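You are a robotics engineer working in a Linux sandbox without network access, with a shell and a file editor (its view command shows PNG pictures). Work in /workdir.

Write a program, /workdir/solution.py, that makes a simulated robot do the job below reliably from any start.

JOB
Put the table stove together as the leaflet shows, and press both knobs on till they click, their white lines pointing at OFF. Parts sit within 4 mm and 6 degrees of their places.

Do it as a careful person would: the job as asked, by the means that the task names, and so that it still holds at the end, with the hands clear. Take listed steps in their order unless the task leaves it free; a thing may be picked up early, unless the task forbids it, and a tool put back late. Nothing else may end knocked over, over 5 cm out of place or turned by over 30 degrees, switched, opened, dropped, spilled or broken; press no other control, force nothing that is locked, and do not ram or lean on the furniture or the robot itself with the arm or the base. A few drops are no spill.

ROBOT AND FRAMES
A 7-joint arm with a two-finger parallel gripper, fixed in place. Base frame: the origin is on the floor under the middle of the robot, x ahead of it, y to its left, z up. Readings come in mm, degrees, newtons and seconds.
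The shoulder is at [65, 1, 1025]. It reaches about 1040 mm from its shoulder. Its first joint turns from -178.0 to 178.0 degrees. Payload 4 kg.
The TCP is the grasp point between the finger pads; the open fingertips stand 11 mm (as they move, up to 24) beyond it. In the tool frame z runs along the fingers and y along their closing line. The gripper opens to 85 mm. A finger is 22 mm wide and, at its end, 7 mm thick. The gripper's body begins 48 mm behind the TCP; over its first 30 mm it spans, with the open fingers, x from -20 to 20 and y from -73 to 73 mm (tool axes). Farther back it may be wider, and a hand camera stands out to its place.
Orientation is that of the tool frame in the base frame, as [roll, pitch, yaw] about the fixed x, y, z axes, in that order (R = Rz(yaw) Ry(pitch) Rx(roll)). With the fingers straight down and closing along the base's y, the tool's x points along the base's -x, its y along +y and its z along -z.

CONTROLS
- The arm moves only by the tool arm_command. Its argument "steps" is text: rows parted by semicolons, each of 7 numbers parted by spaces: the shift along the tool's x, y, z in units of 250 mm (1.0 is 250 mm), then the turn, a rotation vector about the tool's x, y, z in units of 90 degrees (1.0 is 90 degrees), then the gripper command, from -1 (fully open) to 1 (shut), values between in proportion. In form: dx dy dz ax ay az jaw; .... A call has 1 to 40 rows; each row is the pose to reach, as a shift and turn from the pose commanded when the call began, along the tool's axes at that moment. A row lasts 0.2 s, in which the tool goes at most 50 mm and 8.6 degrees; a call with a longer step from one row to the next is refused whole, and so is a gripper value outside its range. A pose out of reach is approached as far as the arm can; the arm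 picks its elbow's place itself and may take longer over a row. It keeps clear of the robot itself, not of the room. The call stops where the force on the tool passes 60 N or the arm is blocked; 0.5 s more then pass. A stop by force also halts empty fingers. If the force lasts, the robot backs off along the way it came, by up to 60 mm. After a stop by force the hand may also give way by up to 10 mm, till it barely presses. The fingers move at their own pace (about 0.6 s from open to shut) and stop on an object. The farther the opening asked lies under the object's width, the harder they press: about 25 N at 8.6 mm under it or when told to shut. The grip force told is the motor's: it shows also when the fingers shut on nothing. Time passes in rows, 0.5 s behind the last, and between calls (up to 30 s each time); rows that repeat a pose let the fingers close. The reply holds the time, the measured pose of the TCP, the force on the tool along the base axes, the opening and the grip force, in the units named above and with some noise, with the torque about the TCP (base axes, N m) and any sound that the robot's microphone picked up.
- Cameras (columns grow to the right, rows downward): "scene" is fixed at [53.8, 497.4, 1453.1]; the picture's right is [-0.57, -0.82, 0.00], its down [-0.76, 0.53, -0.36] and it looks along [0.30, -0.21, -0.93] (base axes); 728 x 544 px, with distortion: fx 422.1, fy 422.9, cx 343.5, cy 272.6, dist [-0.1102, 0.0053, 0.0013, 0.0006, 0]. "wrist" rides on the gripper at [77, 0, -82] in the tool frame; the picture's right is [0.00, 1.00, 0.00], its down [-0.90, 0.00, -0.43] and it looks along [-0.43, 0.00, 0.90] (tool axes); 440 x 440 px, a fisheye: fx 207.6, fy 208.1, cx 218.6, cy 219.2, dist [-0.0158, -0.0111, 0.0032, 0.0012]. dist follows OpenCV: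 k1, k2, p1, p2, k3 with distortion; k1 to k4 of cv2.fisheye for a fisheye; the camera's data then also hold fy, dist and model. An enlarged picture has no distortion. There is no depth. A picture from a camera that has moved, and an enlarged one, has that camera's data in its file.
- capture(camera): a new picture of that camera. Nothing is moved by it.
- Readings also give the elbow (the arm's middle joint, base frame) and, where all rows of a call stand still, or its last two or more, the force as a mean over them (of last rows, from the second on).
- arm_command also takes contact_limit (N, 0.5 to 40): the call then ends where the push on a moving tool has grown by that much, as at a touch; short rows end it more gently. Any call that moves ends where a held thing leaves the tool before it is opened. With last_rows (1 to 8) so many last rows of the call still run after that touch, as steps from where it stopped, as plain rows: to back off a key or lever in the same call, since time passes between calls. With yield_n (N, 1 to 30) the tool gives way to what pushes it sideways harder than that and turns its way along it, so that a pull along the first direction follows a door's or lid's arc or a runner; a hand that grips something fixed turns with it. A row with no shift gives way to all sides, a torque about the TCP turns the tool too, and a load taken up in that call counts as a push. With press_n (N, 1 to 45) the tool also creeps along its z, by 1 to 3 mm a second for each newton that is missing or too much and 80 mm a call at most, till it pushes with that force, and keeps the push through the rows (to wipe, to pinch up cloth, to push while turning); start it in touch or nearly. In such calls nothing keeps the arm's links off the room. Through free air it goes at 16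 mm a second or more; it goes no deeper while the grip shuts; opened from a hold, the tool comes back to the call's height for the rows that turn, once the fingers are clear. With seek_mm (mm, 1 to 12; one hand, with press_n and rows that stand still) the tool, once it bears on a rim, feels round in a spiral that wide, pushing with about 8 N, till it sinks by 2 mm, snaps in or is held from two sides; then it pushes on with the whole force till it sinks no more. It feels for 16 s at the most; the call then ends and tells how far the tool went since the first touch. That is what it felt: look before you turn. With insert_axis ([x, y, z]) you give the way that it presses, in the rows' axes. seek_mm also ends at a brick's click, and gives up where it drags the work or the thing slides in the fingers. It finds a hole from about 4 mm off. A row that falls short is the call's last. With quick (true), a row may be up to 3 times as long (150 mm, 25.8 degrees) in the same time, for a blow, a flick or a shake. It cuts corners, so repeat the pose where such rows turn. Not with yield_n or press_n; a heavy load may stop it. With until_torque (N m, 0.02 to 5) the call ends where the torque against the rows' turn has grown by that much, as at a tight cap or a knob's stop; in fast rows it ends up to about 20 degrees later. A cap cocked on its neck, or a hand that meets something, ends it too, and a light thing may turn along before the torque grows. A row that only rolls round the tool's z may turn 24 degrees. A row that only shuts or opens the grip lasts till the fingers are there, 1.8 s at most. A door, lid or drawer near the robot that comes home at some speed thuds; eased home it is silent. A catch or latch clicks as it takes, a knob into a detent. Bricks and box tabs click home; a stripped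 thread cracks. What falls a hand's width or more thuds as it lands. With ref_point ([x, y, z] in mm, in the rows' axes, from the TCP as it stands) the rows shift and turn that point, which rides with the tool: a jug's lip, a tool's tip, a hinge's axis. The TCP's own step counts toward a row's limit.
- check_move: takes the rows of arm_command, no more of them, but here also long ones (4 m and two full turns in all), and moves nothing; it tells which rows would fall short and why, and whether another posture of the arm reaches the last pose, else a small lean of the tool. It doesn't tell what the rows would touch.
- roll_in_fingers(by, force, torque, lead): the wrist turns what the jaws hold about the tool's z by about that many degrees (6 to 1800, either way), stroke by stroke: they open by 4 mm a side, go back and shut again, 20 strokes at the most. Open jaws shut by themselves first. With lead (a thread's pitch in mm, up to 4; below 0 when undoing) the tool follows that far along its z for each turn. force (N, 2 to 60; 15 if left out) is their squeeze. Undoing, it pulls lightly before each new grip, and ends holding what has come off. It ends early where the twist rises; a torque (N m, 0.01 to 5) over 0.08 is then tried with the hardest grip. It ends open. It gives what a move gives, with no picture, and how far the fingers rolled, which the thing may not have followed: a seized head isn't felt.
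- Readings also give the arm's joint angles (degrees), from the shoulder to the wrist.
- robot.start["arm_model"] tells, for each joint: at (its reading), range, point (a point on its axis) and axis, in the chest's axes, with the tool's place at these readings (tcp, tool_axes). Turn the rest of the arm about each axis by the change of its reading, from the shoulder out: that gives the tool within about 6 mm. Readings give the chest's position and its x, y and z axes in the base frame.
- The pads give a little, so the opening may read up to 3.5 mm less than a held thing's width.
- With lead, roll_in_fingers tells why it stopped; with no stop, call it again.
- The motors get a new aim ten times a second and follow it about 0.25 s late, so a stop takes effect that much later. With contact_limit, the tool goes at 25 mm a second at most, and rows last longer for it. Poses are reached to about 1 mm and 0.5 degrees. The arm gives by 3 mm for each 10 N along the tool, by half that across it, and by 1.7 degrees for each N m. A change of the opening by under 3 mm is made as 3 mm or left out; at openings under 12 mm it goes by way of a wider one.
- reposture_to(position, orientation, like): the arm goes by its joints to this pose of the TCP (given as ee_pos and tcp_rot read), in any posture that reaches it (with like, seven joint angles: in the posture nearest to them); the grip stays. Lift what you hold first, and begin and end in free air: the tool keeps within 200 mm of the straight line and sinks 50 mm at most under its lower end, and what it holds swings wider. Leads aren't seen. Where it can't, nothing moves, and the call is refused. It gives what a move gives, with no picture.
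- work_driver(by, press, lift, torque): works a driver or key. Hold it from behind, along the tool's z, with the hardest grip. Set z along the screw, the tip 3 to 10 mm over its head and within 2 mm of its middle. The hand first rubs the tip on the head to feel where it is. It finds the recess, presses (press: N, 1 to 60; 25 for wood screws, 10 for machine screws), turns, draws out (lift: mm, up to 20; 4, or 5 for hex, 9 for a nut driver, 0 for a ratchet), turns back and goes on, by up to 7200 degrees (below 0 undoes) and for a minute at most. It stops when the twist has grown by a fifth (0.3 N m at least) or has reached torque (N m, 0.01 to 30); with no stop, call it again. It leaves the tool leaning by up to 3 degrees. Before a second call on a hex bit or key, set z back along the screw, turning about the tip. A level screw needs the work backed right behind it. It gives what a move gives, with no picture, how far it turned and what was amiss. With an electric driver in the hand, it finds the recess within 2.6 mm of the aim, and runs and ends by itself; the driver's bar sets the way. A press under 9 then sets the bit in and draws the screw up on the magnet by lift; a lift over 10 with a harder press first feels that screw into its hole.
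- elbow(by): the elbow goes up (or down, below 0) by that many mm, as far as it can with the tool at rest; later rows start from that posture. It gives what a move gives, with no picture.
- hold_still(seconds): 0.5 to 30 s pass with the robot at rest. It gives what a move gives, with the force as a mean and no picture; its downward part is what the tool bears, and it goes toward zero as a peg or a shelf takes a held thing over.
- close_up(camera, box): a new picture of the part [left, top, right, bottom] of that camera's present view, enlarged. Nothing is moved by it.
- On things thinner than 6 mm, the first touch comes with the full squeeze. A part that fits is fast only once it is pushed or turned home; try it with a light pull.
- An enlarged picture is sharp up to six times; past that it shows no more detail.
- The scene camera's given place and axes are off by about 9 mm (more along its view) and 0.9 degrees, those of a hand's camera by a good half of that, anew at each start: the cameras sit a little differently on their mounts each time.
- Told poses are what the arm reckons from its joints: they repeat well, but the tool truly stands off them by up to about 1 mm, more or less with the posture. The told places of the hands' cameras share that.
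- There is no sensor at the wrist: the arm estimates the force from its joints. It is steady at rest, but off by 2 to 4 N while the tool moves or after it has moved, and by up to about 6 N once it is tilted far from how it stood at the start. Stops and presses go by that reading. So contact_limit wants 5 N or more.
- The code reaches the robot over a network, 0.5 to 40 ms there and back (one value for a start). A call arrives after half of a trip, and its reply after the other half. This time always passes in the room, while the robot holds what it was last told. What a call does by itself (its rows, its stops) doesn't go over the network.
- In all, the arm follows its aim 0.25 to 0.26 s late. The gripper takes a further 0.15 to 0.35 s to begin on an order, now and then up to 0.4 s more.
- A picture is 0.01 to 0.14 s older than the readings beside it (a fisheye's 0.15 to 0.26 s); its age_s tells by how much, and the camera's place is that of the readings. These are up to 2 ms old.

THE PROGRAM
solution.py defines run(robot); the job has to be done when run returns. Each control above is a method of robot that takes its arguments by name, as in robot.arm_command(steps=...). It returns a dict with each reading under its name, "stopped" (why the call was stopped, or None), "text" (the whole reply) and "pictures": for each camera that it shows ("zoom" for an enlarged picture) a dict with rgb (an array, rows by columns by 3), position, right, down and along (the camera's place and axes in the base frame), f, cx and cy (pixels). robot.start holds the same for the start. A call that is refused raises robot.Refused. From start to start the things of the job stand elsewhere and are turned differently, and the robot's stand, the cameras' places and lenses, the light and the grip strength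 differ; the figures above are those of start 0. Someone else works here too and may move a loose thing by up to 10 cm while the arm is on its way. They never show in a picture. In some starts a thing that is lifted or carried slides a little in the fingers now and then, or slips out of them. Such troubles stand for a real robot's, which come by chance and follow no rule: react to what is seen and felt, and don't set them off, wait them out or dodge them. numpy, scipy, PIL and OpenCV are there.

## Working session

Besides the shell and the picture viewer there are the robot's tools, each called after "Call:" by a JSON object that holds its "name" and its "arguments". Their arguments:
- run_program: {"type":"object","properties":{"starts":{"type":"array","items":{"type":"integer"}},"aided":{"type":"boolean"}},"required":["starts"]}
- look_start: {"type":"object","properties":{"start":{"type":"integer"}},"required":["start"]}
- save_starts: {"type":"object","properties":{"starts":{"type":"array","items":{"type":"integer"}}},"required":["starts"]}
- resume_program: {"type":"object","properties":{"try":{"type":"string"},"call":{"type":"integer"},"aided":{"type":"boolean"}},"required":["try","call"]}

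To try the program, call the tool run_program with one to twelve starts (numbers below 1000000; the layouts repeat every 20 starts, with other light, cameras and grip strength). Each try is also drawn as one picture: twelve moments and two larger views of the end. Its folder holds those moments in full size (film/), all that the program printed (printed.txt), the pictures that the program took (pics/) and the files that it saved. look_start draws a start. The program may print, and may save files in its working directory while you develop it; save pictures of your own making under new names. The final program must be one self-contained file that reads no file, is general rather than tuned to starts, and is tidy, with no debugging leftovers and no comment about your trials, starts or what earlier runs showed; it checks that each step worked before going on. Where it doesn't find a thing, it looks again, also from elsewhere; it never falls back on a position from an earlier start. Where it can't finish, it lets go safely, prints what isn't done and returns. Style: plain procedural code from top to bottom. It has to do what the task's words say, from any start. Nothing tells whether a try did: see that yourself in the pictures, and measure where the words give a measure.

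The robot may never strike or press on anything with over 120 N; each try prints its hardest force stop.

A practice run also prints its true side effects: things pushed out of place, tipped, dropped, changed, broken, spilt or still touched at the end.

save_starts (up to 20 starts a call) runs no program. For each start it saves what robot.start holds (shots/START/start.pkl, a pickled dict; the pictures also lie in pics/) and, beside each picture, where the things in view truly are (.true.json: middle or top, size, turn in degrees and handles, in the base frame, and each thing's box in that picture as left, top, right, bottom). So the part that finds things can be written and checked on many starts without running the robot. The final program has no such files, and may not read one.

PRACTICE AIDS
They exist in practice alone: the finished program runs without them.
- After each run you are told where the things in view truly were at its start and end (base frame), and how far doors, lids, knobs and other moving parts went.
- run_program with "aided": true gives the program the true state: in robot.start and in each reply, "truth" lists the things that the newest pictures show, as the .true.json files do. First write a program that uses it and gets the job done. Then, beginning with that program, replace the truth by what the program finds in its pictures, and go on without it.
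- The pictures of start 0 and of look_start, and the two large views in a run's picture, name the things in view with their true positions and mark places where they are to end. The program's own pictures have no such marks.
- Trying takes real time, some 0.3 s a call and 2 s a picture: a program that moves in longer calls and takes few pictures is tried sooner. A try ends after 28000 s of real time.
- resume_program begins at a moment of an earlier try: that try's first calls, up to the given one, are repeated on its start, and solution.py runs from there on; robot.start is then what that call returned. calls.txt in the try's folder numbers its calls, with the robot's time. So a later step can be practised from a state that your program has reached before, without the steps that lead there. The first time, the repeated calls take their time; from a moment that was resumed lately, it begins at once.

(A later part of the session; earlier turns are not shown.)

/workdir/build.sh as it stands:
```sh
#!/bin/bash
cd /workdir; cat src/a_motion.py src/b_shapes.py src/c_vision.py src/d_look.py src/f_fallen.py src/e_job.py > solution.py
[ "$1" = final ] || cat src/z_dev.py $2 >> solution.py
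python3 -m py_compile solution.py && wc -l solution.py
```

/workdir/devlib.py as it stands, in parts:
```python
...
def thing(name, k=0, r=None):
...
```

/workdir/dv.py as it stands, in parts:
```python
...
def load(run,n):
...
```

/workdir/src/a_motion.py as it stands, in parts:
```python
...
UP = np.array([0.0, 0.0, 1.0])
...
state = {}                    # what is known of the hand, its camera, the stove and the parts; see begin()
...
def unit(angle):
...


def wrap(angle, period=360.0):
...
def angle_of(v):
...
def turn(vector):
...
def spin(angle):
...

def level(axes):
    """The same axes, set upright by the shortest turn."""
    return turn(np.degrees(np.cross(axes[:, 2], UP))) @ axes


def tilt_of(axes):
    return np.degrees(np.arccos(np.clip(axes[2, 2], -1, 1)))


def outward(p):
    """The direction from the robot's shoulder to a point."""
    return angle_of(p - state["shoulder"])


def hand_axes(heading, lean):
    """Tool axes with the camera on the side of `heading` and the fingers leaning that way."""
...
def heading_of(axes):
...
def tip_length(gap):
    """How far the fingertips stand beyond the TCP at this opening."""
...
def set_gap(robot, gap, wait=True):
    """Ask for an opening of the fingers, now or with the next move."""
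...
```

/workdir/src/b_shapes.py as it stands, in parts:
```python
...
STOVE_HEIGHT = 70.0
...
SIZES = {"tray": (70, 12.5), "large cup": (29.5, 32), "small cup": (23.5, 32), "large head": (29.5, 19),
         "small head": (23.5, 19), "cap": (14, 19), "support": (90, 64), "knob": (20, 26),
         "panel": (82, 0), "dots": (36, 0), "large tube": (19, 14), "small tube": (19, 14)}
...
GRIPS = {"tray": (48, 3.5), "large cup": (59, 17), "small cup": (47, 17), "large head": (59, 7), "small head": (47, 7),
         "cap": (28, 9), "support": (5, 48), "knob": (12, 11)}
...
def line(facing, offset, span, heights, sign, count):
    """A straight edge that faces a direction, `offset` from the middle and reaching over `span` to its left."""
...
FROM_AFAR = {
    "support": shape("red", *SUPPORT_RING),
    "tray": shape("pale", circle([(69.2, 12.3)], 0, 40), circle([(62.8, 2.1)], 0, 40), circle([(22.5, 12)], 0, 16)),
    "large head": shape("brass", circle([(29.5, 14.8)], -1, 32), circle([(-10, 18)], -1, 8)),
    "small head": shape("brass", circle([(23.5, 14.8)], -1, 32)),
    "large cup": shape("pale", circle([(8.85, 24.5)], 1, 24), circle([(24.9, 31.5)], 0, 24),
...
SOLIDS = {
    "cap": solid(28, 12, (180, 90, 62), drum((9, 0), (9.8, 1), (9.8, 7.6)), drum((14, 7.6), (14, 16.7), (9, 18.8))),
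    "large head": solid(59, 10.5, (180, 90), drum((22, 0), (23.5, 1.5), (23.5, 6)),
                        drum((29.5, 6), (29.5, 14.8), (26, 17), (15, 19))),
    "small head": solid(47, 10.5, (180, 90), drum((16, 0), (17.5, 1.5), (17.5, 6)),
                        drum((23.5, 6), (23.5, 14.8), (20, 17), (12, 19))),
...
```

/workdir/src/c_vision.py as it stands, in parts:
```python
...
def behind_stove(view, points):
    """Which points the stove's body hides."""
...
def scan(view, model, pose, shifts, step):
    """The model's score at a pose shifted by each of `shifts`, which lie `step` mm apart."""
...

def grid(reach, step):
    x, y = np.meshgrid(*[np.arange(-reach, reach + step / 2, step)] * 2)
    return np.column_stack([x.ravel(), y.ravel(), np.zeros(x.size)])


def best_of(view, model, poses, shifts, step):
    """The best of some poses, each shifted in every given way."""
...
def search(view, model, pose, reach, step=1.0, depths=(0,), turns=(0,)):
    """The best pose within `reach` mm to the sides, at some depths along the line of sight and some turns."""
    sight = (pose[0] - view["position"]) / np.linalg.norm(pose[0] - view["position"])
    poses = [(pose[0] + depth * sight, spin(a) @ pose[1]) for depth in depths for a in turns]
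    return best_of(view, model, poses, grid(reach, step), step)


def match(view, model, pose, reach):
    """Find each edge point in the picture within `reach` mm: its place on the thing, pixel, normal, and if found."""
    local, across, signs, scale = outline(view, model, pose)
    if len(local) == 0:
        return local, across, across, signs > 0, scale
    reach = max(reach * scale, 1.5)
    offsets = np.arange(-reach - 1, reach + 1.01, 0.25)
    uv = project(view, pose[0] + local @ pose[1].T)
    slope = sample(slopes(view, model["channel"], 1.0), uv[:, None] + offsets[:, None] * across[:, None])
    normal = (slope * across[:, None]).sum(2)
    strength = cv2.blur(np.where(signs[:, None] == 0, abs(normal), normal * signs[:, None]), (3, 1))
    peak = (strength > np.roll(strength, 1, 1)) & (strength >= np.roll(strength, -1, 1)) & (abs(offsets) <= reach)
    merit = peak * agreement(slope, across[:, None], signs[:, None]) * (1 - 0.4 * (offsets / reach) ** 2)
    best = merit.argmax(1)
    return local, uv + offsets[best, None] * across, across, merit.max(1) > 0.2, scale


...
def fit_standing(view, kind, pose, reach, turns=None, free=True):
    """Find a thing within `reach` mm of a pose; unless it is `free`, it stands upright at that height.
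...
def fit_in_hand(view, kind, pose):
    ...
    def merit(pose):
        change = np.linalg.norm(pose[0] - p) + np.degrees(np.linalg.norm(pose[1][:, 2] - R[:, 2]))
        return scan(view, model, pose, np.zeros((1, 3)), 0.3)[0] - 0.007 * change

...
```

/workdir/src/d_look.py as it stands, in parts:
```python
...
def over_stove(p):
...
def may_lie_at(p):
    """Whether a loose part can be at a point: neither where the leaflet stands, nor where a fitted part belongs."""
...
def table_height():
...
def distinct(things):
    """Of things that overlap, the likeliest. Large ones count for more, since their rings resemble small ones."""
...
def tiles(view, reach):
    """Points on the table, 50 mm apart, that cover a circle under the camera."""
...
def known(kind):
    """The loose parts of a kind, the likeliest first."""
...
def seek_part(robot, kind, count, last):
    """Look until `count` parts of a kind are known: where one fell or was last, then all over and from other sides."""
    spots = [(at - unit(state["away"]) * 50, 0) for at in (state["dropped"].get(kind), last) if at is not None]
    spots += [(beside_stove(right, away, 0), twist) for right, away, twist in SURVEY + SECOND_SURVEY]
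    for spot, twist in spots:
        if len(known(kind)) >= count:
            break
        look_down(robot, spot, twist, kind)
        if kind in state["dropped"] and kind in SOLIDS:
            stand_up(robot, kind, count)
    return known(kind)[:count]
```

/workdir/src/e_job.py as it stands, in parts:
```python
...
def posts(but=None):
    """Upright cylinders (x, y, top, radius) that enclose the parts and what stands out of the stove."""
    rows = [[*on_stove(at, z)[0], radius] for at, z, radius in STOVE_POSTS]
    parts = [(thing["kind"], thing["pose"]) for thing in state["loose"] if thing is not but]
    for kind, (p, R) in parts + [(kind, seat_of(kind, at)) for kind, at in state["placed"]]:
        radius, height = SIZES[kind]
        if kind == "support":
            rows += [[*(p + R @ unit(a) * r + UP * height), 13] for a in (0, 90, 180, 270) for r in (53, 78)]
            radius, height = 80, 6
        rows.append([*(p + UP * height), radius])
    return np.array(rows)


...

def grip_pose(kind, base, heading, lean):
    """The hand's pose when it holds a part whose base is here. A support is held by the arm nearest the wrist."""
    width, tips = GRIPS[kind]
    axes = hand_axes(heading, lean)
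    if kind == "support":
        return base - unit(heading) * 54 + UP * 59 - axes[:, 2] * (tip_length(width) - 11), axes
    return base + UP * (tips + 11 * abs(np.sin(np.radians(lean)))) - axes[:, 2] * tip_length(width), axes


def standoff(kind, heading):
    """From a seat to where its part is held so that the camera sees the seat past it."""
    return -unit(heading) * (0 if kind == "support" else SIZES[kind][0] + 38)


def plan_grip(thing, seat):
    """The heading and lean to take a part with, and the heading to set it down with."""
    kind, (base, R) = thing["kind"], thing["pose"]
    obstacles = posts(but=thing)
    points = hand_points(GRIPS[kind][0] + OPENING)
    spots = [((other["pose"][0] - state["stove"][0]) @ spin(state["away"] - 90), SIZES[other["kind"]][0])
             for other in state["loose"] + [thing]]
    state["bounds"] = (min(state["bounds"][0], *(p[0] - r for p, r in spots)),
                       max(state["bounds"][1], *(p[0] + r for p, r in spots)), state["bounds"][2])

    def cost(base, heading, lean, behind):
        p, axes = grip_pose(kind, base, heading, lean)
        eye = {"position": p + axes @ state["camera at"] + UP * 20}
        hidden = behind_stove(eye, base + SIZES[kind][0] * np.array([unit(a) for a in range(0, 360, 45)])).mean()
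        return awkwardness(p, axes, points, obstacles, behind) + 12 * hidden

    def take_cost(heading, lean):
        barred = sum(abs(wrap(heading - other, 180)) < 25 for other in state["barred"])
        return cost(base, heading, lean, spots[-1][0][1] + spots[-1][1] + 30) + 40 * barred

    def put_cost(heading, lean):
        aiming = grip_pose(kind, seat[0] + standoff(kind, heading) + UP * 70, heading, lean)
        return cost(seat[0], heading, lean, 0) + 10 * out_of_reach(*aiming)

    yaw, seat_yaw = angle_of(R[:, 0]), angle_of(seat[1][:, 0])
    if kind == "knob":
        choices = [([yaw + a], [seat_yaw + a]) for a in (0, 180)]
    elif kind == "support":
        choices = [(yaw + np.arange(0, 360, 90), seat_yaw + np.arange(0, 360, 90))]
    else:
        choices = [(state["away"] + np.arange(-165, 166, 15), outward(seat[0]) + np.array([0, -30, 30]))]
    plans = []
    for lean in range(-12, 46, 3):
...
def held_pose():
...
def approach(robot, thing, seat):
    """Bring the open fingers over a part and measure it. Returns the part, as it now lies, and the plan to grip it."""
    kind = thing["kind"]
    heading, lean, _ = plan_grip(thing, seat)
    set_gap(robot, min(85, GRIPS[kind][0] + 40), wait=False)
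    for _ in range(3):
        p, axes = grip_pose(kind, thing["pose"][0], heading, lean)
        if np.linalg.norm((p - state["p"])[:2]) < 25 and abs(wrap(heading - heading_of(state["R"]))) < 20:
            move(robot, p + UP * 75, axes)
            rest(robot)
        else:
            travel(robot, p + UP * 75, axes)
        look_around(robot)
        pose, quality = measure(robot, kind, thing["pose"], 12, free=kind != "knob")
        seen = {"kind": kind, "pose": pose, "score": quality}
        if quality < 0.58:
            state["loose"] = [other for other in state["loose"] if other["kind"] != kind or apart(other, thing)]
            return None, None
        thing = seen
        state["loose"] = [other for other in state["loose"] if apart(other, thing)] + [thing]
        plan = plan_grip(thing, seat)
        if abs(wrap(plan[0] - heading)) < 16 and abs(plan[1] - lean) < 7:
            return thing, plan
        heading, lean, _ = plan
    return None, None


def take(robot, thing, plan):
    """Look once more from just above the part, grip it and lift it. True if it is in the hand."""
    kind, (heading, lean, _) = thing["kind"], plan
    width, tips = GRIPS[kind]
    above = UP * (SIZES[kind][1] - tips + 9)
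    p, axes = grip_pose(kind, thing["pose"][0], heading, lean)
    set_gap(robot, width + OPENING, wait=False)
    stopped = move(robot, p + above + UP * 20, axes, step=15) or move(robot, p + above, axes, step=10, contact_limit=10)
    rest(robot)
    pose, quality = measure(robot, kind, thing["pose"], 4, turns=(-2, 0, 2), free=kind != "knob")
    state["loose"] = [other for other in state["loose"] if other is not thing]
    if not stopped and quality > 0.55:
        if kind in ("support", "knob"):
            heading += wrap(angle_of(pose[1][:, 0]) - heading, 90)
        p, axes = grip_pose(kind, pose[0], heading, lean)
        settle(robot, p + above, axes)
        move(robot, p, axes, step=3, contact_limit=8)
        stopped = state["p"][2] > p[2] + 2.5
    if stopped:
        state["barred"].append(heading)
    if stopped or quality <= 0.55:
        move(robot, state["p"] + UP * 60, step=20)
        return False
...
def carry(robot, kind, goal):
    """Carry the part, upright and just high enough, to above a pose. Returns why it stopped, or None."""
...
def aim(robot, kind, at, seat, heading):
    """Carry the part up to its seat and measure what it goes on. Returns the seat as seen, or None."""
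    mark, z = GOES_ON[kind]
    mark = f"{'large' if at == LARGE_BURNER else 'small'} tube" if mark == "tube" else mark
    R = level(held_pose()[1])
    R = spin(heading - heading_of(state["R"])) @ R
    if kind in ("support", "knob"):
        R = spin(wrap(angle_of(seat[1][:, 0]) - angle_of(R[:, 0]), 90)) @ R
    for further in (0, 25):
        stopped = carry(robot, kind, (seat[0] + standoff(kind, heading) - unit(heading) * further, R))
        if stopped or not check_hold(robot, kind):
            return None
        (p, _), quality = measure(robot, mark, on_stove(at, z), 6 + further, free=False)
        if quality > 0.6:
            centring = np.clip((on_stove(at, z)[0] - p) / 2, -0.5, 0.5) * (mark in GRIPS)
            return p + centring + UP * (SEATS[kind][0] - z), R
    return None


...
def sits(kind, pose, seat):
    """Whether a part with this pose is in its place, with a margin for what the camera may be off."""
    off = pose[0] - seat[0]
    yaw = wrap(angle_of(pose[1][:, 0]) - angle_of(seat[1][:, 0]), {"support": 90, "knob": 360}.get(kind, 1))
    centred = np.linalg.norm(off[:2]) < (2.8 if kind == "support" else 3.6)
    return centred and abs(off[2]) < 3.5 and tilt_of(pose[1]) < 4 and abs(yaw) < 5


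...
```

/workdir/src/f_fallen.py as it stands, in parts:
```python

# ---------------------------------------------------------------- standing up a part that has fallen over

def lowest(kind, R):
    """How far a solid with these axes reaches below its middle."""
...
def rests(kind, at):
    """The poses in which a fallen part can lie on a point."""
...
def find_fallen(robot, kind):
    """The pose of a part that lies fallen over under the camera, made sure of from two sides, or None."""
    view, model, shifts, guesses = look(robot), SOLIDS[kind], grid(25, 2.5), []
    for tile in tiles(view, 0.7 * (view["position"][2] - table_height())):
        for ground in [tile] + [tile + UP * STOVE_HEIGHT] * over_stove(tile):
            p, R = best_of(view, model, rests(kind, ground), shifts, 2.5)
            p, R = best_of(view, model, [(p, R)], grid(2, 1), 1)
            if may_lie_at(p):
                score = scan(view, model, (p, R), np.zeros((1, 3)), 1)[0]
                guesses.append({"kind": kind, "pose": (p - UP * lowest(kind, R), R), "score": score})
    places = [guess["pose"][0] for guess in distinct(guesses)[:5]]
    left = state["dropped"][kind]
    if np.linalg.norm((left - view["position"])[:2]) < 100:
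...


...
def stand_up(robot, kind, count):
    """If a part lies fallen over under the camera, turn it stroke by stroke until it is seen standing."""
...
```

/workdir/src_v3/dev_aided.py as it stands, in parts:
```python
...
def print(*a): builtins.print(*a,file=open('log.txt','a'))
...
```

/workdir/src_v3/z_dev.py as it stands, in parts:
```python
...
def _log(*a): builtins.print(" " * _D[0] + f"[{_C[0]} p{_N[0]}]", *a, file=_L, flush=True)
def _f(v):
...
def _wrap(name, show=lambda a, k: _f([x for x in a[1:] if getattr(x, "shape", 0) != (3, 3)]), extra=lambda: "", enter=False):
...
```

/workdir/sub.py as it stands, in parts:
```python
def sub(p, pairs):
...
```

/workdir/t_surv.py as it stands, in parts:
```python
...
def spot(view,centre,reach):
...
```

View /workdir/v/m.png

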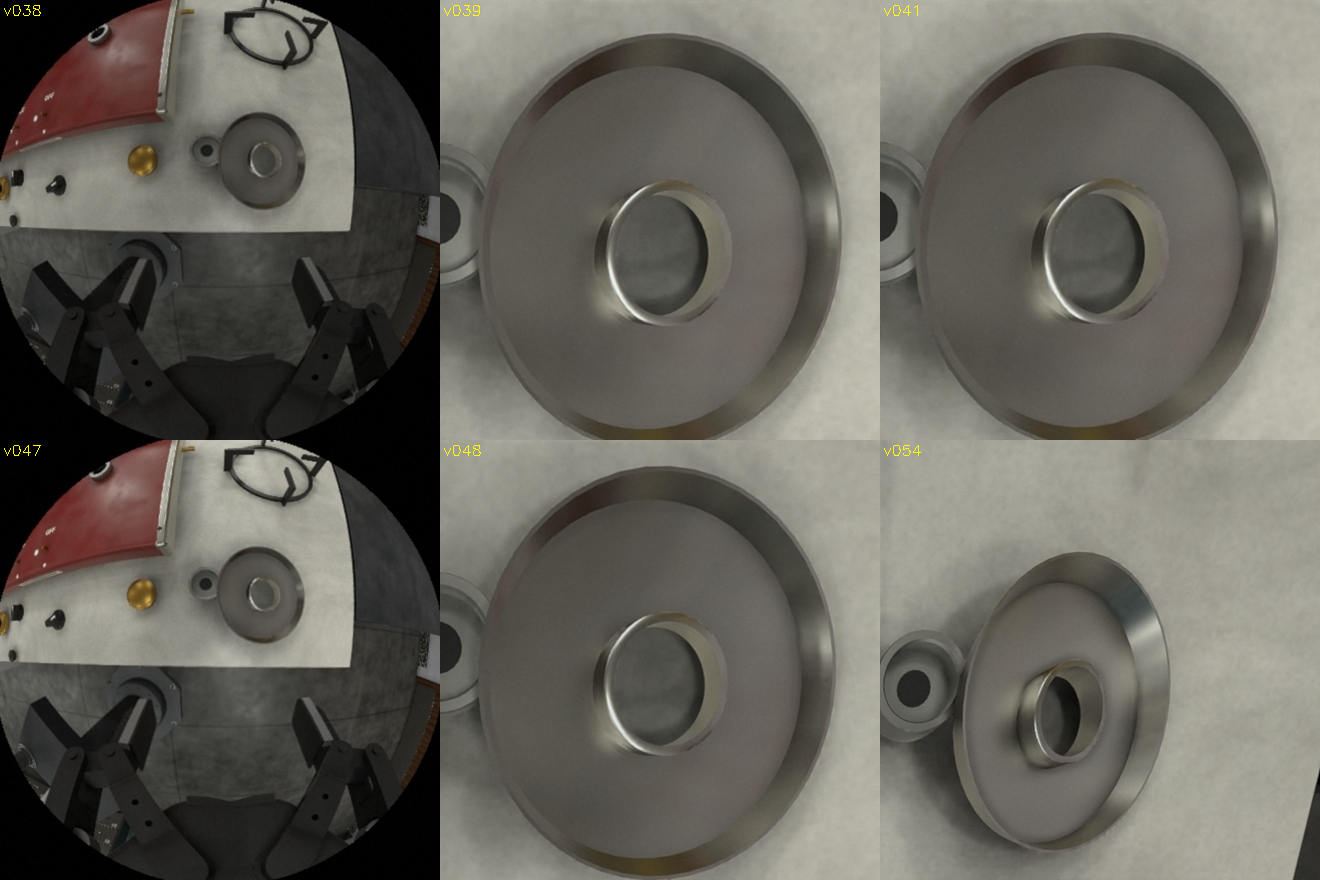

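```bash
cd /workdir && cp -r src src_v4 && cat v/drop.py; echo ------; cat v/tip2.py; echo -----; cat sub.py; cat rep.sh; ls runs | sed 's/_start.*//' | sort | uniq -c | tail -20; nproc
```

```text
# dev stress: drop each part once somewhere on its way
_rng = np.random.default_rng(); _DR = {"left": None, "kind": None}
_NAME={'drip tray':'tray','large burner cup':'large cup','small burner cup':'small cup','large burner head':'large head','small burner head':'small head','simmer cap':'cap','pan support':'support','stove knob':'knob'}
_DROP = globals().get("_DROP", set(_NAME.values()))
_fp = fit_part
def fit_part(robot, kind, at, count):
    _DR.update(left=_rng.uniform(0.12, 0.95) if kind in _DROP else None, kind=kind, frac=True)
    return _fp(robot, kind, at, count)
_sip = set_in_place
def set_in_place(robot, kind, at, seat, heading):
    if _DR["left"] is not None and _DR["frac"]:
        _DR.update(left=_DR["left"] * (70 + np.linalg.norm((held_pose()[0] - seat[0])[:2]) - 50), frac=False)
    return _sip(robot, kind, at, seat, heading)
_sd = send
def send(robot, poses, **o):
    if _DR["left"] is not None and not _DR["frac"] and state["held"] is not None and not o:
        d = np.cumsum(np.linalg.norm(np.diff([state["p"]] + [q for q, _ in poses], axis=0), axis=1))
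        if d[-1] < _DR["left"]:
            _DR["left"] -= d[-1]
        else:
            k = int(np.argmax(d >= _DR["left"])); _DR["left"] = None; p, R = state["p"], state["R"]
            poses = (list(poses) + [poses[-1]] * 3)[:k + 2]; jo = min(1, max(-1, 1 - 2 * (GRIPS[_DR["kind"]][0] + 25) / 85))
            rows = [[*(R.T @ (q - p) / 250), *(Rotation.from_matrix(R.T @ Q).as_rotvec(degrees=True) / 90), jo if i >= k - 1 else 1] for i, (q, Q) in enumerate(poses)]
            note(robot.arm_command(steps="; ".join(" ".join(f"{v:.6f}" for v in row) for row in rows)))
            r = _sd(robot, [(state["p"], state["R"])] * 5); robot.hold_still(seconds=1.5); h = held_pose()[0]
            ts = [t for c in ("scene", "wrist") for t in robot.capture(camera=c).get("truth", []) if _NAME.get(t["name"]) == _DR["kind"]]
            t = min(ts, key=lambda t: np.linalg.norm(np.array(t["centre"])[:2] - h[:2])) if ts else None
            S = lambda x: ((np.array(x) - state["stove"][0]) @ state["stove"][1]).round()
            _log("DROP", _DR["kind"], "from", S(h), "to", t and (S(t["centre"]), "tilt", t["tilt"], "foot", round(t["foot_top_z"][0] - state["stove"][0][2])))
            return {**r, "stopped": "dropped"}
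    return _sd(robot, poses, **o)
------
# dev: lay parts on their sides or upside down before their turn
_rng = np.random.default_rng(); _pt = plan_turn; _fp = fit_part
def _planner(target, spot=None):
    def plan(kind, pose):
        R = pose[1]; obstacles, points = posts(), hand_points(SOLIDS[kind]["width"] + OPENING); plans = []; puts = []
        for lean in range(-22, 67, 11) if spot is None else range(-22, 23, 11):
            spots = [beside_stove(0, a, 0) for a in range(-75, 76, 15)] if spot is None else [spot]
            hs = [0] if spot is None else _rng.uniform(-120, 120, 2)
            gs = [(s, grip_lying(kind, (s + UP * 20, np.eye(3)), outward(s) + h, lean)) for s in spots for h in hs]
            puts.append(min(((awkwardness(*g, points, obstacles, 0), s, g[1]) for s, g in gs), key=lambda x: x[0]))
        for h in angle_of(R[:, 1]) - 90 + np.arange(0, 360, 15 if abs(R[2, 2]) > 0.95 and kind != "knob" else 180):
            for lean in range(-33, 23, 11):
                g = grip_lying(kind, pose, h, lean); t = awkwardness(*g, points, obstacles, 0)
                for c, s, axes in puts:
                    Q = axes @ g[1].T @ R; plans.append((t + c + 5 * abs(tilt_of(Q) - target), g, (s + UP * lowest(kind, Q), Q)))
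        return min(plans, key=lambda p: p[0])[1:]
    return plan
def fit_part(robot, kind, at, count):
    global plan_turn
    if kind in _TIP and count == 1:
        for _ in range(3):
            thing, plan = approach(robot, seek_part(robot, kind, 1, None)[0], on_stove((0, 0)))
            if thing: break
        src = np.array([*thing["pose"][0][:2], table_height()]); R = spin(angle_of(thing["pose"][1][:, 0]) + 90)
        pose = (src + UP * lowest(kind, R), R); flip = _rng.random() < 0.6
        for target, spot in [(90, None)] + [(180, None)] * (flip or kind == "knob") + [(None, src)] * (_rng.random() < 0.8):
            if kind == "knob" and target == 90: target = 100
            plan_turn = _planner(tilt_of(pose[1]) if target is None else target, spot)
            last = turn_up(robot, kind, pose); plan_turn = _pt
            state["dropped"][kind] = last; look_down(robot, last - unit(state["away"]) * 50, 0, kind)
            pose = None if known(kind) else find_fallen(robot, kind)
            ts = [(t["name"], t["centre"], t["tilt"]) for t in robot.capture(camera="wrist").get("truth", []) if t["tilt"] > 5]
            _log("TIPPED", kind, target, _f(pose), ts)
            if pose is None or (kind == "knob" and not flip and target == 100 and tilt_of(pose[1]) > 100): break
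        state["dropped"][kind] = last
    return _fp(robot, kind, at, count)
_TIP = globals().get("_TIP", set(SOLIDS))
-----
def sub(p, pairs):
    s=open(p).read()
    for a,b in pairs:
        if isinstance(a,tuple):
            i=s.index(a[0]); j=s.index(a[1],i) if a[1] else len(s); s=s[:i]+b+s[j:]
        else:
            assert s.count(a)==1,(p,a,s.count(a)); s=s.replace(a,b)
    open(p,'w').write(s)
#!/bin/bash
# summary of unusual log lines of a batch
for d in runs/$1_start*; do echo "== $d $(tail -1 $d/log.txt)"; grep -n "STOP\|SHORT\|feel_for\|False\|put_back\|Error\|check_stove\|inspect  -> (False" $d/log.txt | cut -c1-${2:-150}; n=$(grep -c move_by_joints $d/log.txt); [ $n != 1 ] && echo "  repostures $n"; 
python3 - $d <<'P'
import sys,re,numpy as np
L=open(sys.argv[1]+'/log.txt').read().split('\n'); prev=None; w=[]
for l in L:
    if 'plan_grip' in l: prev=None
    m=re.search(r'> fit_part \((.*?) \(',l)
    if m: kind=m.group(1)
    m=re.search(r'(p\d+)\] check_hold  -> True \[(.*?)\] tilt \[(.*?)\] q ([\d.]+)',l)
    if m:
        h=np.array(m.group(2).split(),float); t=np.array(m.group(3).split(),float); q=float(m.group(4))
        if (prev is not None and np.linalg.norm(h-prev)>2) or abs(t).max()>2 or q<0.58: print('  hold',kind,m.group(1),None if prev is None else (h-prev).round(1),t,q)
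        prev=h
    m=re.search(r'measure \((.*?) \[(.*?)\]y.*? (\d+)\) -> \(\[(.*?)\]y.*? ([\d.]+)\)',l)
    if m and m.group(3)=='8':
        a,b=[np.array(m.group(k).split(),float) for k in (2,4)]; w.append(np.linalg.norm((b-a)[:2]))
    m=re.search(r'lower  -> ([-\d.]+)',l)
    if m and abs(float(m.group(1)))>2.3: print('  lower',kind,m.group(1))
print('  offsets',' '.join(f'{x:.1f}' for x in w))
P
done
      4 009
     12 010
      2 011
      1 012
      8 013
     12 014
      4 015
      8 016
     12 017
      1 018
      1 019
      6 020
      1 021
      1 022
      1 023
      6 024
     12 025
      6 026
      4 027
     12 028
2
```

```bash
cd /workdir && grep -h "left the tool\|take  -> False\|set_in_place  -> False" runs/0{13,14,15,17,25,28}_start*/log.txt | cut -c1-200 | head -70
```

```text
 [210 p57] take  -> False 
 [252 p66] take  -> False 
 [415 p100] set_in_place  -> False 
 [171 p50] take  -> False 
  [117 p37] STOP stopped in row 4: the held thing left the tool; the commanded pose is now the measured one  [704.6  91.8 832.1] [ 1.9  0.5 -0.7] 0.0
 [117 p37] set_in_place  -> False 
 [133 p41] take  -> False 
  [194 p54] STOP stopped in row 2: the held thing left the tool; the commanded pose is now the measured one  [206.6 440.7 795.6] [ 2.3 -0.4 -0.7] 47.9
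 [197 p54] take  -> False 
  [293 p73] STOP stopped in row 5: the held thing left the tool; the commanded pose is now the measured one  [249.1 374.2 853.4] [ 2.7  0.2 -0.6] 33.3
 [293 p73] set_in_place  -> False 
 [415 p99] take  -> False 
 [306 p77] take  -> False 
 [132 p49] take  -> False 
  [557 p173] STOP stopped in row 4: the held thing left the tool; the commanded pose is now the measured one  [312.3 367.8 846.6] [-2.   0.6 -0.1] 0.0
 [557 p173] set_in_place  -> False 
 [332 p109] take  -> False 
  [371 p123] STOP stopped in row 5: the held thing left the tool; the commanded pose is now the measured one : thud
stopped in row 5: the held thing left the tool; the c [280.4 480.8 906.5] [-0.5 -0.9 -1.1] 0.0
 [371 p123] set_in_place  -> False 
 [109 p36] take  -> False 
 [224 p62] take  -> False 
 [170 p50] take  -> False 
 [170 p50] take  -> False 
  [230 p65] STOP stopped in row 6: the held thing left the tool; the commanded pose is now the measured one  [350.1 384.6 887.6] [-1.1 -0.6  0.5] 48.5
 [230 p65] set_in_place  -> False 
 [417 p99] take  -> False 
  [252 p67] STOP stopped in row 4: the held thing left the tool; the commanded pose is now the measured one  [845.3 270.3 850.8] [-0.2 -0.8 -0.9] 0.0
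 [252 p67] set_in_place  -> False 
 [106 p36] take  -> False 
  [266 p72] STOP stopped in row 6: the held thing left the tool; the commanded pose is now the measured one : thud
stopped in row 6: the held thing left the tool; the c [343.9 233.6 889.1] [-0.6  1.   1.3] 4.1
 [266 p72] set_in_place  -> False 
  [328 p85] STOP stopped in row 6: the held thing left the tool; the commanded pose is now the measured one  [170.7 407.7 892.1] [-2.8  0.4  1.5] 0.0
 [328 p85] set_in_place  -> False 
 [175 p50] take  -> False 
 [71 p29] take  -> False 
 [107 p36] take  -> False 
  [81 p30] STOP stopped in row 4: the held thing left the tool; the commanded pose is now the measured one  [ 95.4 544.9 840.3] [ 0.8  0.8 -0.9] 36.9
 [81 p30] set_in_place  -> False 
  [114 p37] STOP stopped in row 5: the held thing left the tool; the commanded pose is now the measured one  [604.8  70.4 849.5] [-1.6 -0.1  0.5] 33.5
 [114 p37] set_in_place  -> False 
 [244 p63] take  -> False 
  [306 p76] STOP stopped in row 4: the held thing left the tool; the commanded pose is now the measured one  [397.9 236.7 847.1] [ 0.  -0.3 -0.2] 35.6
 [306 p76] set_in_place  -> False 
  [285 p72] STOP stopped in row 5: the held thing left the tool; the commanded pose is now the measured one : thud
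stopped in row 5: the held thing left the tool; the c [278.6 500.5 907. ] [ 0.9  0.1 -1.4] 0.0
 [285 p72] set_in_place  -> False 
 [270 p71] take  -> False 
 [176 p50] take  -> False 
  [114 p37] STOP stopped in row 5: the held thing left the tool; the commanded pose is now the measured one  [648.   57.1 865.1] [-1.7 -0.4  0.5] 37.4
 [114 p37] set_in_place  -> False 
 [176 p50] take  -> False 
 [142 p43] take  -> False 
  [80 p30] STOP stopped in row 5: the held thing left the tool; the commanded pose is now the measured one  [-18.9 704.9 866.5] [-1.6  0.1 -1.3] 21.6
 [80 p30] set_in_place  -> False 
 [402 p98] take  -> False 
  [345 p86] STOP stopped in row 8: the held thing left the tool; the commanded pose is now the measured one  [817.  209.1 972. ] [ 1.  -0.5  2.3] 0.0
 [345 p86] set_in_place  -> False 
```

```bash
cd /workdir && python3 - <<'E'
import re,glob,numpy as np,collections
T=collections.defaultdict(list)
for f in glob.glob('runs/02[58]_start*/log.txt'):
    for l in open(f):
        m=re.search(r'measure \((.*?) \[.*? (12|4)\) -> \(\[.*?\]y[-\d.]+t([\d.]+) ([\d.]+)\)',l)
        if m and float(m.group(4))>0.55: T[m.group(1)].append(float(m.group(3)))
for k,v in T.items(): print(k,len(v),np.percentile(v,[50,90,99,100]).round(1))
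E
python3 - <<'E'
import sys; sys.path.insert(0,'/workdir')
import os; os.chdir('/workdir')
from sub import sub
sub('src/a_motion.py',[(('def level(axes):','def outward'),'''def tilt_of(axes):
    return np.degrees(np.arccos(np.clip(axes[2, 2], -1, 1)))


def level(axes):
    """The same axes, set upright by the shortest turn."""
    return turn(np.degrees(np.cross(axes[:, 2], UP)) / np.sinc(tilt_of(axes) / 180)) @ axes


''')])
sub('src/c_vision.py',[('poses = [(pose[0] + depth * sight, spin(a) @ pose[1]) for','poses = [(pose[0] + depth * sight, pose[1] @ spin(a)) for')])
sub('src/f_fallen.py',[
('# ---------------------------------------------------------------- standing up a part that has fallen over\n',
'''# ---------------------------------------------------------------- a part that has landed aslant or fallen over

def grounds(view):
    """Points on the table and on the stove's top that cover what lies well under the camera."""
    below = tiles(view, 0.7 * (view["position"][2] - table_height()))
    return below + [tile + UP * STOVE_HEIGHT for tile in below if over_stove(tile)]


def find_leaning(robot, kind):
    """Look near where a tray or a support slipped out whether it has landed on something; if so, note it as loose."""
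    view, model, guesses = look(robot), FROM_AFAR[kind], []
    slants = [turn(tilt) for tilt in grid(48, 8) if np.linalg.norm(tilt) <= 48]
    perches = [(0.9 * SIZES[kind][0] * np.hypot(*R[:2, 2]), R) for R in slants] + [(z, np.eye(3)) for z in (10, 20, 30)]
    for ground in grounds(view):
        if np.linalg.norm((ground - state["dropped"][kind])[:2]) < 180:
            pose = best_of(view, model, [(ground + UP * z, R) for z, R in perches], grid(24, 4), 4)
            pose = fit_aslant(view, model, pose, 2.0)
            if may_lie_at(pose[0]):
                guesses.append({"kind": kind, "pose": pose, "score": score_of(view, model, pose, 1.5)})
    for guess in sorted(guesses, key=lambda guess: -guess["score"])[:4]:
        view = look_at(robot, kind, guess["pose"], 10)
        pose, quality = fit_standing(view, kind, fit_aslant(view, model, guess["pose"], 1.0), 3)
        if quality > 0.65:
            state["loose"] = distinct(state["loose"] + [{"kind": kind, "pose": pose, "score": 0.3 + quality}])
            return

'''),
('''    for tile in tiles(view, 0.7 * (view["position"][2] - table_height())):
        for ground in [tile] + [tile + UP * STOVE_HEIGHT] * over_stove(tile):
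            p, R = best_of(view, model, rests(kind, ground), shifts, 2.5)
            p, R = best_of(view, model, [(p, R)], grid(2, 1), 1)
            if may_lie_at(p):
                score = scan(view, model, (p, R), np.zeros((1, 3)), 1)[0]
                guesses.append({"kind": kind, "pose": (p - UP * lowest(kind, R), R), "score": score})
''','''    for ground in grounds(view):
        p, R = best_of(view, model, rests(kind, ground), shifts, 2.5)
        p, R = best_of(view, model, [(p, R)], grid(2, 1), 1)
        if may_lie_at(p):
            score = score_of(view, model, (p, R), 1)
            guesses.append({"kind": kind, "pose": (p - UP * lowest(kind, R), R), "score": score})
''')])
sub('src/c_vision.py',[
('def grid(reach, step):','''def score_of(view, model, pose, step):
    return scan(view, model, pose, np.zeros((1, 3)), step)[0]


def grid(reach, step):'''),
('scan(view, model, pose, np.zeros((1, 3)), 0.3)[0] - 0.007','score_of(view, model, pose, 0.3) - 0.007'),
('def match(view, model, pose, reach):','''def fit_aslant(view, model, pose, step):
    """Improve a rough pose in its tilt, its place and its distance from the camera."""
    for _ in range(2):
        tilted = [(pose[0], turn(tilt) @ pose[1]) for tilt in grid(3 * step, 1.5 * step)]
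        pose = best_of(view, model, tilted, grid(2 * step, step), step)
        pose = search(view, model, pose, 2 * step, step, step * np.arange(-6, 7, 2))
    return pose


def match(view, model, pose, reach):''')])
E
cat > t_lean.py <<'E'
from dv import *
import time
class Rb: pass
run='runs/028_start131'
for wide,zoom in ((38,39),(47,48),(53,54),(58,59)):
    v=load(run,wide); z=load(run,zoom)
    look=lambda robot,*a: v
    def look_at(robot,kind,pose,m): print('  guess',pose[0],tilt_of(pose[1]).round(1),pose[1][:,2],score_of(v,FROM_AFAR[kind],pose,1.5).round(2)); return z
    state['loose']=[]; t=time.time(); find_leaning(None,'tray')
    print(wide,[(x['pose'][0],tilt_of(x['pose'][1]).round(1),x['pose'][1][:,2],round(x['score']-.3,2)) for x in state['loose']],round(time.time()-t,1))
E
python3 t_lean.py
```

```text
tray 104 [0.2 0.3 0.4 0.5]
large cup 47 [0.3 0.8 1.3 1.3]
small cup 49 [0.2 0.3 0.4 0.4]
large head 48 [0.1 0.2 0.3 0.3]
small head 49 [0.1 0.3 0.5 0.5]
cap 49 [0.2 0.4 0.6 0.6]
support 94 [0.3 0.5 0.5 0.6]
knob 93 [0. 0. 0. 0.]Traceback (most recent call last):
  File "/workdir/t_lean.py", line 9, in <module>
    state['loose']=[]; t=time.time(); find_leaning(None,'tray')
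                                      ~~~~~~~~~~~~^^^^^^^^^^^^^
  File "<string>", line 894, in find_leaning
  File "<string>", line 596, in look
AttributeError: 'NoneType' object has no attribute 'capture'
```

```bash
cd /workdir && sed -i '1s/.*/exec(open("dv.py").read().split("if __name__")[0])/' t_lean.py && python3 t_lean.py
```

```text
  guess [677.9    4.4  752.64] 13.6 [ 0.14 -0.19  0.97] 0.58
38 [(array([676.5 ,   3.26, 756.73]), np.float64(15.1), array([ 0.17, -0.2 ,  0.97]), np.float64(0.86))] 7.5
  guess [676.46   3.68 759.63] 17.0 [ 0.19 -0.22  0.96] 0.6
47 [(array([676.4 ,   3.43, 756.66]), np.float64(15.1), array([ 0.17, -0.2 ,  0.97]), np.float64(0.79))] 7.9
  guess [677.23   4.83 752.64] 13.6 [ 0.14 -0.19  0.97] 0.48
53 [(array([679.04,   2.65, 753.19]), np.float64(14.0), array([ 0.14, -0.2 ,  0.97]), np.float64(0.66))] 5.2
  guess [677.39   3.31 756.47] 17.8 [ 0.19 -0.24  0.95] 0.55
58 [(array([676.65,   3.38, 756.68]), np.float64(15.2), array([ 0.17, -0.2 ,  0.97]), np.float64(0.83))] 8.2
```

```bash
cd /workdir && python3 - <<'E'
from sub import sub
sub('src/a_motion.py',[('def outward(p):','''def yaw_of(axes):
    return angle_of(level(axes)[:, 0])


def outward(p):''')])
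sub('src/e_job.py',[
('''        if kind == "support":
            rows += [[*(p + R @ unit(a) * r + UP * height), 13] for a in (0, 90, 180, 270) for r in (53, 78)]
            radius, height = 80, 6
        rows.append([*(p + UP * height), radius])
''','''        if kind == "support":
            rows += [[*(p + R @ (unit(a) * r + UP * height)), 13] for a in (0, 90, 180, 270) for r in (53, 78)]
            radius, height = 80, 6
        rows.append([*(p + UP * (height + radius * np.hypot(*R[:2, 2]))), radius])
'''),
(('def grip_pose(','def standoff'),'''def slant_of(axes):
    """The turn by which a part leans, if it does so by more than the camera may be off."""
    return axes @ level(axes).T if tilt_of(axes) > 3 else np.eye(3)


def grip_pose(kind, pose, heading, lean):
    """The hand's pose when it holds a part with this pose. A support is held by the arm nearest the wrist."""
    width, tips = GRIPS[kind]
    axes, slant = hand_axes(heading, lean), slant_of(pose[1])
    if kind == "support":
        offset = UP * 59 - unit(heading) * 54 - axes[:, 2] * (tip_length(width) - 11)
    else:
        offset = UP * (tips + 11 * abs(np.sin(np.radians(lean)))) - axes[:, 2] * tip_length(width)
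    return pose[0] + slant @ offset, slant @ axes


'''),
('''    kind, (base, R) = thing["kind"], thing["pose"]
    obstacles = posts(but=thing)
''','''    kind, obstacles = thing["kind"], posts(but=thing)
'''),
('''    def cost(base, heading, lean, behind):
        p, axes = grip_pose(kind, base, heading, lean)
''','''    def cost(pose, heading, lean, behind):
        p, axes = grip_pose(kind, pose, heading, lean)
'''),
('behind_stove(eye, base + SIZES','behind_stove(eye, pose[0] + SIZES'),
('return cost(base, heading, lean, spots','return cost(thing["pose"], heading, lean, spots'),
('''        aiming = grip_pose(kind, seat[0] + standoff(kind, heading) + UP * 70, heading, lean)
        return cost(seat[0], heading''','''        aiming = grip_pose(kind, (seat[0] + standoff(kind, heading) + UP * 70, seat[1]), heading, lean)
        return cost(seat, heading'''),
('yaw, seat_yaw = angle_of(R[:, 0]), angle_of(seat[1][:, 0])','yaw, seat_yaw = yaw_of(thing["pose"][1]), yaw_of(seat[1])'),
('''        p, axes = grip_pose(kind, thing["pose"][0], heading, lean)
        if np.linalg.norm((p - state["p"])[:2]) < 25 and abs(wrap(heading - heading_of(state["R"]))) < 20:
''','''        p, axes = grip_pose(kind, thing["pose"], heading, lean)
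        if np.linalg.norm((p - state["p"])[:2]) < 25 and abs(wrap(heading_of(axes) - heading_of(state["R"]))) < 20:
'''),
('''    above = UP * (SIZES[kind][1] - tips + 9)
    p, axes = grip_pose(kind, thing["pose"][0], heading, lean)
''','''    above = slant_of(thing["pose"][1]) @ UP * (SIZES[kind][1] - tips + 9)
    p, axes = grip_pose(kind, thing["pose"], heading, lean)
'''),
('''wrap(angle_of(pose[1][:, 0]) - heading, 90)
        p, axes = grip_pose(kind, pose[0], heading, lean)''','''wrap(yaw_of(pose[1]) - heading, 90)
        p, axes = grip_pose(kind, pose, heading, lean)'''),
('R = spin(wrap(angle_of(seat[1][:, 0]) - angle_of(R[:, 0]), 90)) @ R','R = spin(wrap(yaw_of(seat[1]) - yaw_of(R), 90)) @ R'),
('''        R = level(held_pose()[1])
        goal = goal[0], spin(wrap(angle_of(goal[1][:, 0]) - angle_of(R[:, 0]))) @ R
        height''','''        height'''),
('wrap(angle_of(pose[1][:, 0]) - angle_of(seat[1][:, 0]), {','wrap(yaw_of(pose[1]) - yaw_of(seat[1]), {'),
])
sub('src/d_look.py',[('''        if kind in state["dropped"] and kind in SOLIDS:
            stand_up(robot, kind, count)
''','''        if kind in state["dropped"] and kind in SOLIDS:
            stand_up(robot, kind, count)
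        elif kind in state["dropped"] and len(known(kind)) < count:
            find_leaning(robot, kind)
''')])
E
grep -n "angle_of(.*\[:, 0\])" src/*.py | grep -v dev_aided
```

```text
src/a_motion.py:55:    return angle_of(level(axes)[:, 0])
src/d_look.py:145:            set_stove(p - R @ np.array([*PANEL, 0]), angle_of(R[:, 0]))
src/d_look.py:183:        set_stove(p - R @ np.array([*PANEL, 0]), angle_of(R[:, 0]))
src/d_look.py:189:    guess = np.r_[state["mount"], state["stove"][0], angle_of(state["stove"][1][:, 0])]
src/z_dev.py:11:        return f"{v[0]}y{angle_of(v[1][:, 0]):.1f}t{np.degrees(np.arccos(np.clip(v[1][2, 2], -1, 1))):.1f}"
```

```bash
cd /workdir && sed -i 's/angle_of(R\[:, 0\]))$/yaw_of(R))/; s/angle_of(state\["stove"\]\[1\]\[:, 0\])/yaw_of(state["stove"][1])/' src/d_look.py && grep -n "yaw_of" src/d_look.py && cat > v/lean.py <<'E'
# dev stress: let trays and supports fall on things
_rng = np.random.default_rng(); _DR = {"n": 0}
_NAME={'drip tray':'tray','large burner cup':'large cup','small burner cup':'small cup','large burner head':'large head','small burner head':'small head','simmer cap':'cap','pan support':'support','stove knob':'knob'}
_wrap("find_leaning", extra=lambda: " ".join(_f(t) for t in state["loose"] if t["kind"] in ("tray", "support")))
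_fp = fit_part
def fit_part(robot, kind, at, count):
    _DR["n"] = 1 if kind in ("tray", "support") else 0
    return _fp(robot, kind, at, count)
_sip = set_in_place
def set_in_place(robot, kind, at, seat, heading):
    if not _DR["n"]: return _sip(robot, kind, at, seat, heading)
    _DR["n"] -= 1
    p = held_pose()[0]; line = np.linspace(p, seat[0], 200); r = SIZES[kind][0]
    smalls = [t["pose"][0] for t in state["loose"] if t["kind"] in SOLIDS]
    near = [q for q in line if not over_stove(q) and any(np.linalg.norm((q - s)[:2]) < r + 5 for s in smalls)]
    edge = int(np.argmax([over_stove(q) for q in line])); d = np.linalg.norm((line[1] - line[0])[:2])
    u = _rng.random()
    if near and u < 0.5: spot, mode = near[_rng.integers(len(near))], "part"
    elif kind == "support" and u < 0.4: spot, mode = line[_rng.integers(edge, 190)], "stove"
    else: spot, mode = line[max(0, edge - int(_rng.uniform(-5, r - 5) / d))], "edge"
    R = spin(heading - heading_of(state["R"])) @ level(held_pose()[1]); f = np.linalg.norm((spot - p)[:2]) / np.linalg.norm((seat[0] - p)[:2])
    R = spin(f * wrap(yaw_of(R) - yaw_of(held_pose()[1]))) @ level(held_pose()[1])
    carry(robot, kind, (np.array([*spot[:2], seat[0][2]]), R)); h = held_pose()[0]
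    set_gap(robot, GRIPS[kind][0] + 20); robot.hold_still(seconds=2); set_gap(robot, 0)
    ts = [t for c in ("scene", "wrist") for t in robot.capture(camera=c).get("truth", []) if _NAME.get(t["name"]) == kind]
    t = min(ts, key=lambda t: np.linalg.norm(np.array(t["centre"])[:2] - h[:2])) if ts else None
    S = lambda x: ((np.array(x) - state["stove"][0]) @ state["stove"][1]).round()
    _log("DROP", kind, mode, "from", S(h), "to", t and (S(t["centre"]), t["centre"], "tilt", t["tilt"]))
    return False
E
./build.sh dev v/lean.py
```

```text
145:            set_stove(p - R @ np.array([*PANEL, 0]), yaw_of(R))
183:        set_stove(p - R @ np.array([*PANEL, 0]), yaw_of(R))
189:    guess = np.r_[state["mount"], state["stove"][0], yaw_of(state["stove"][1])]
1549 solution.py
```

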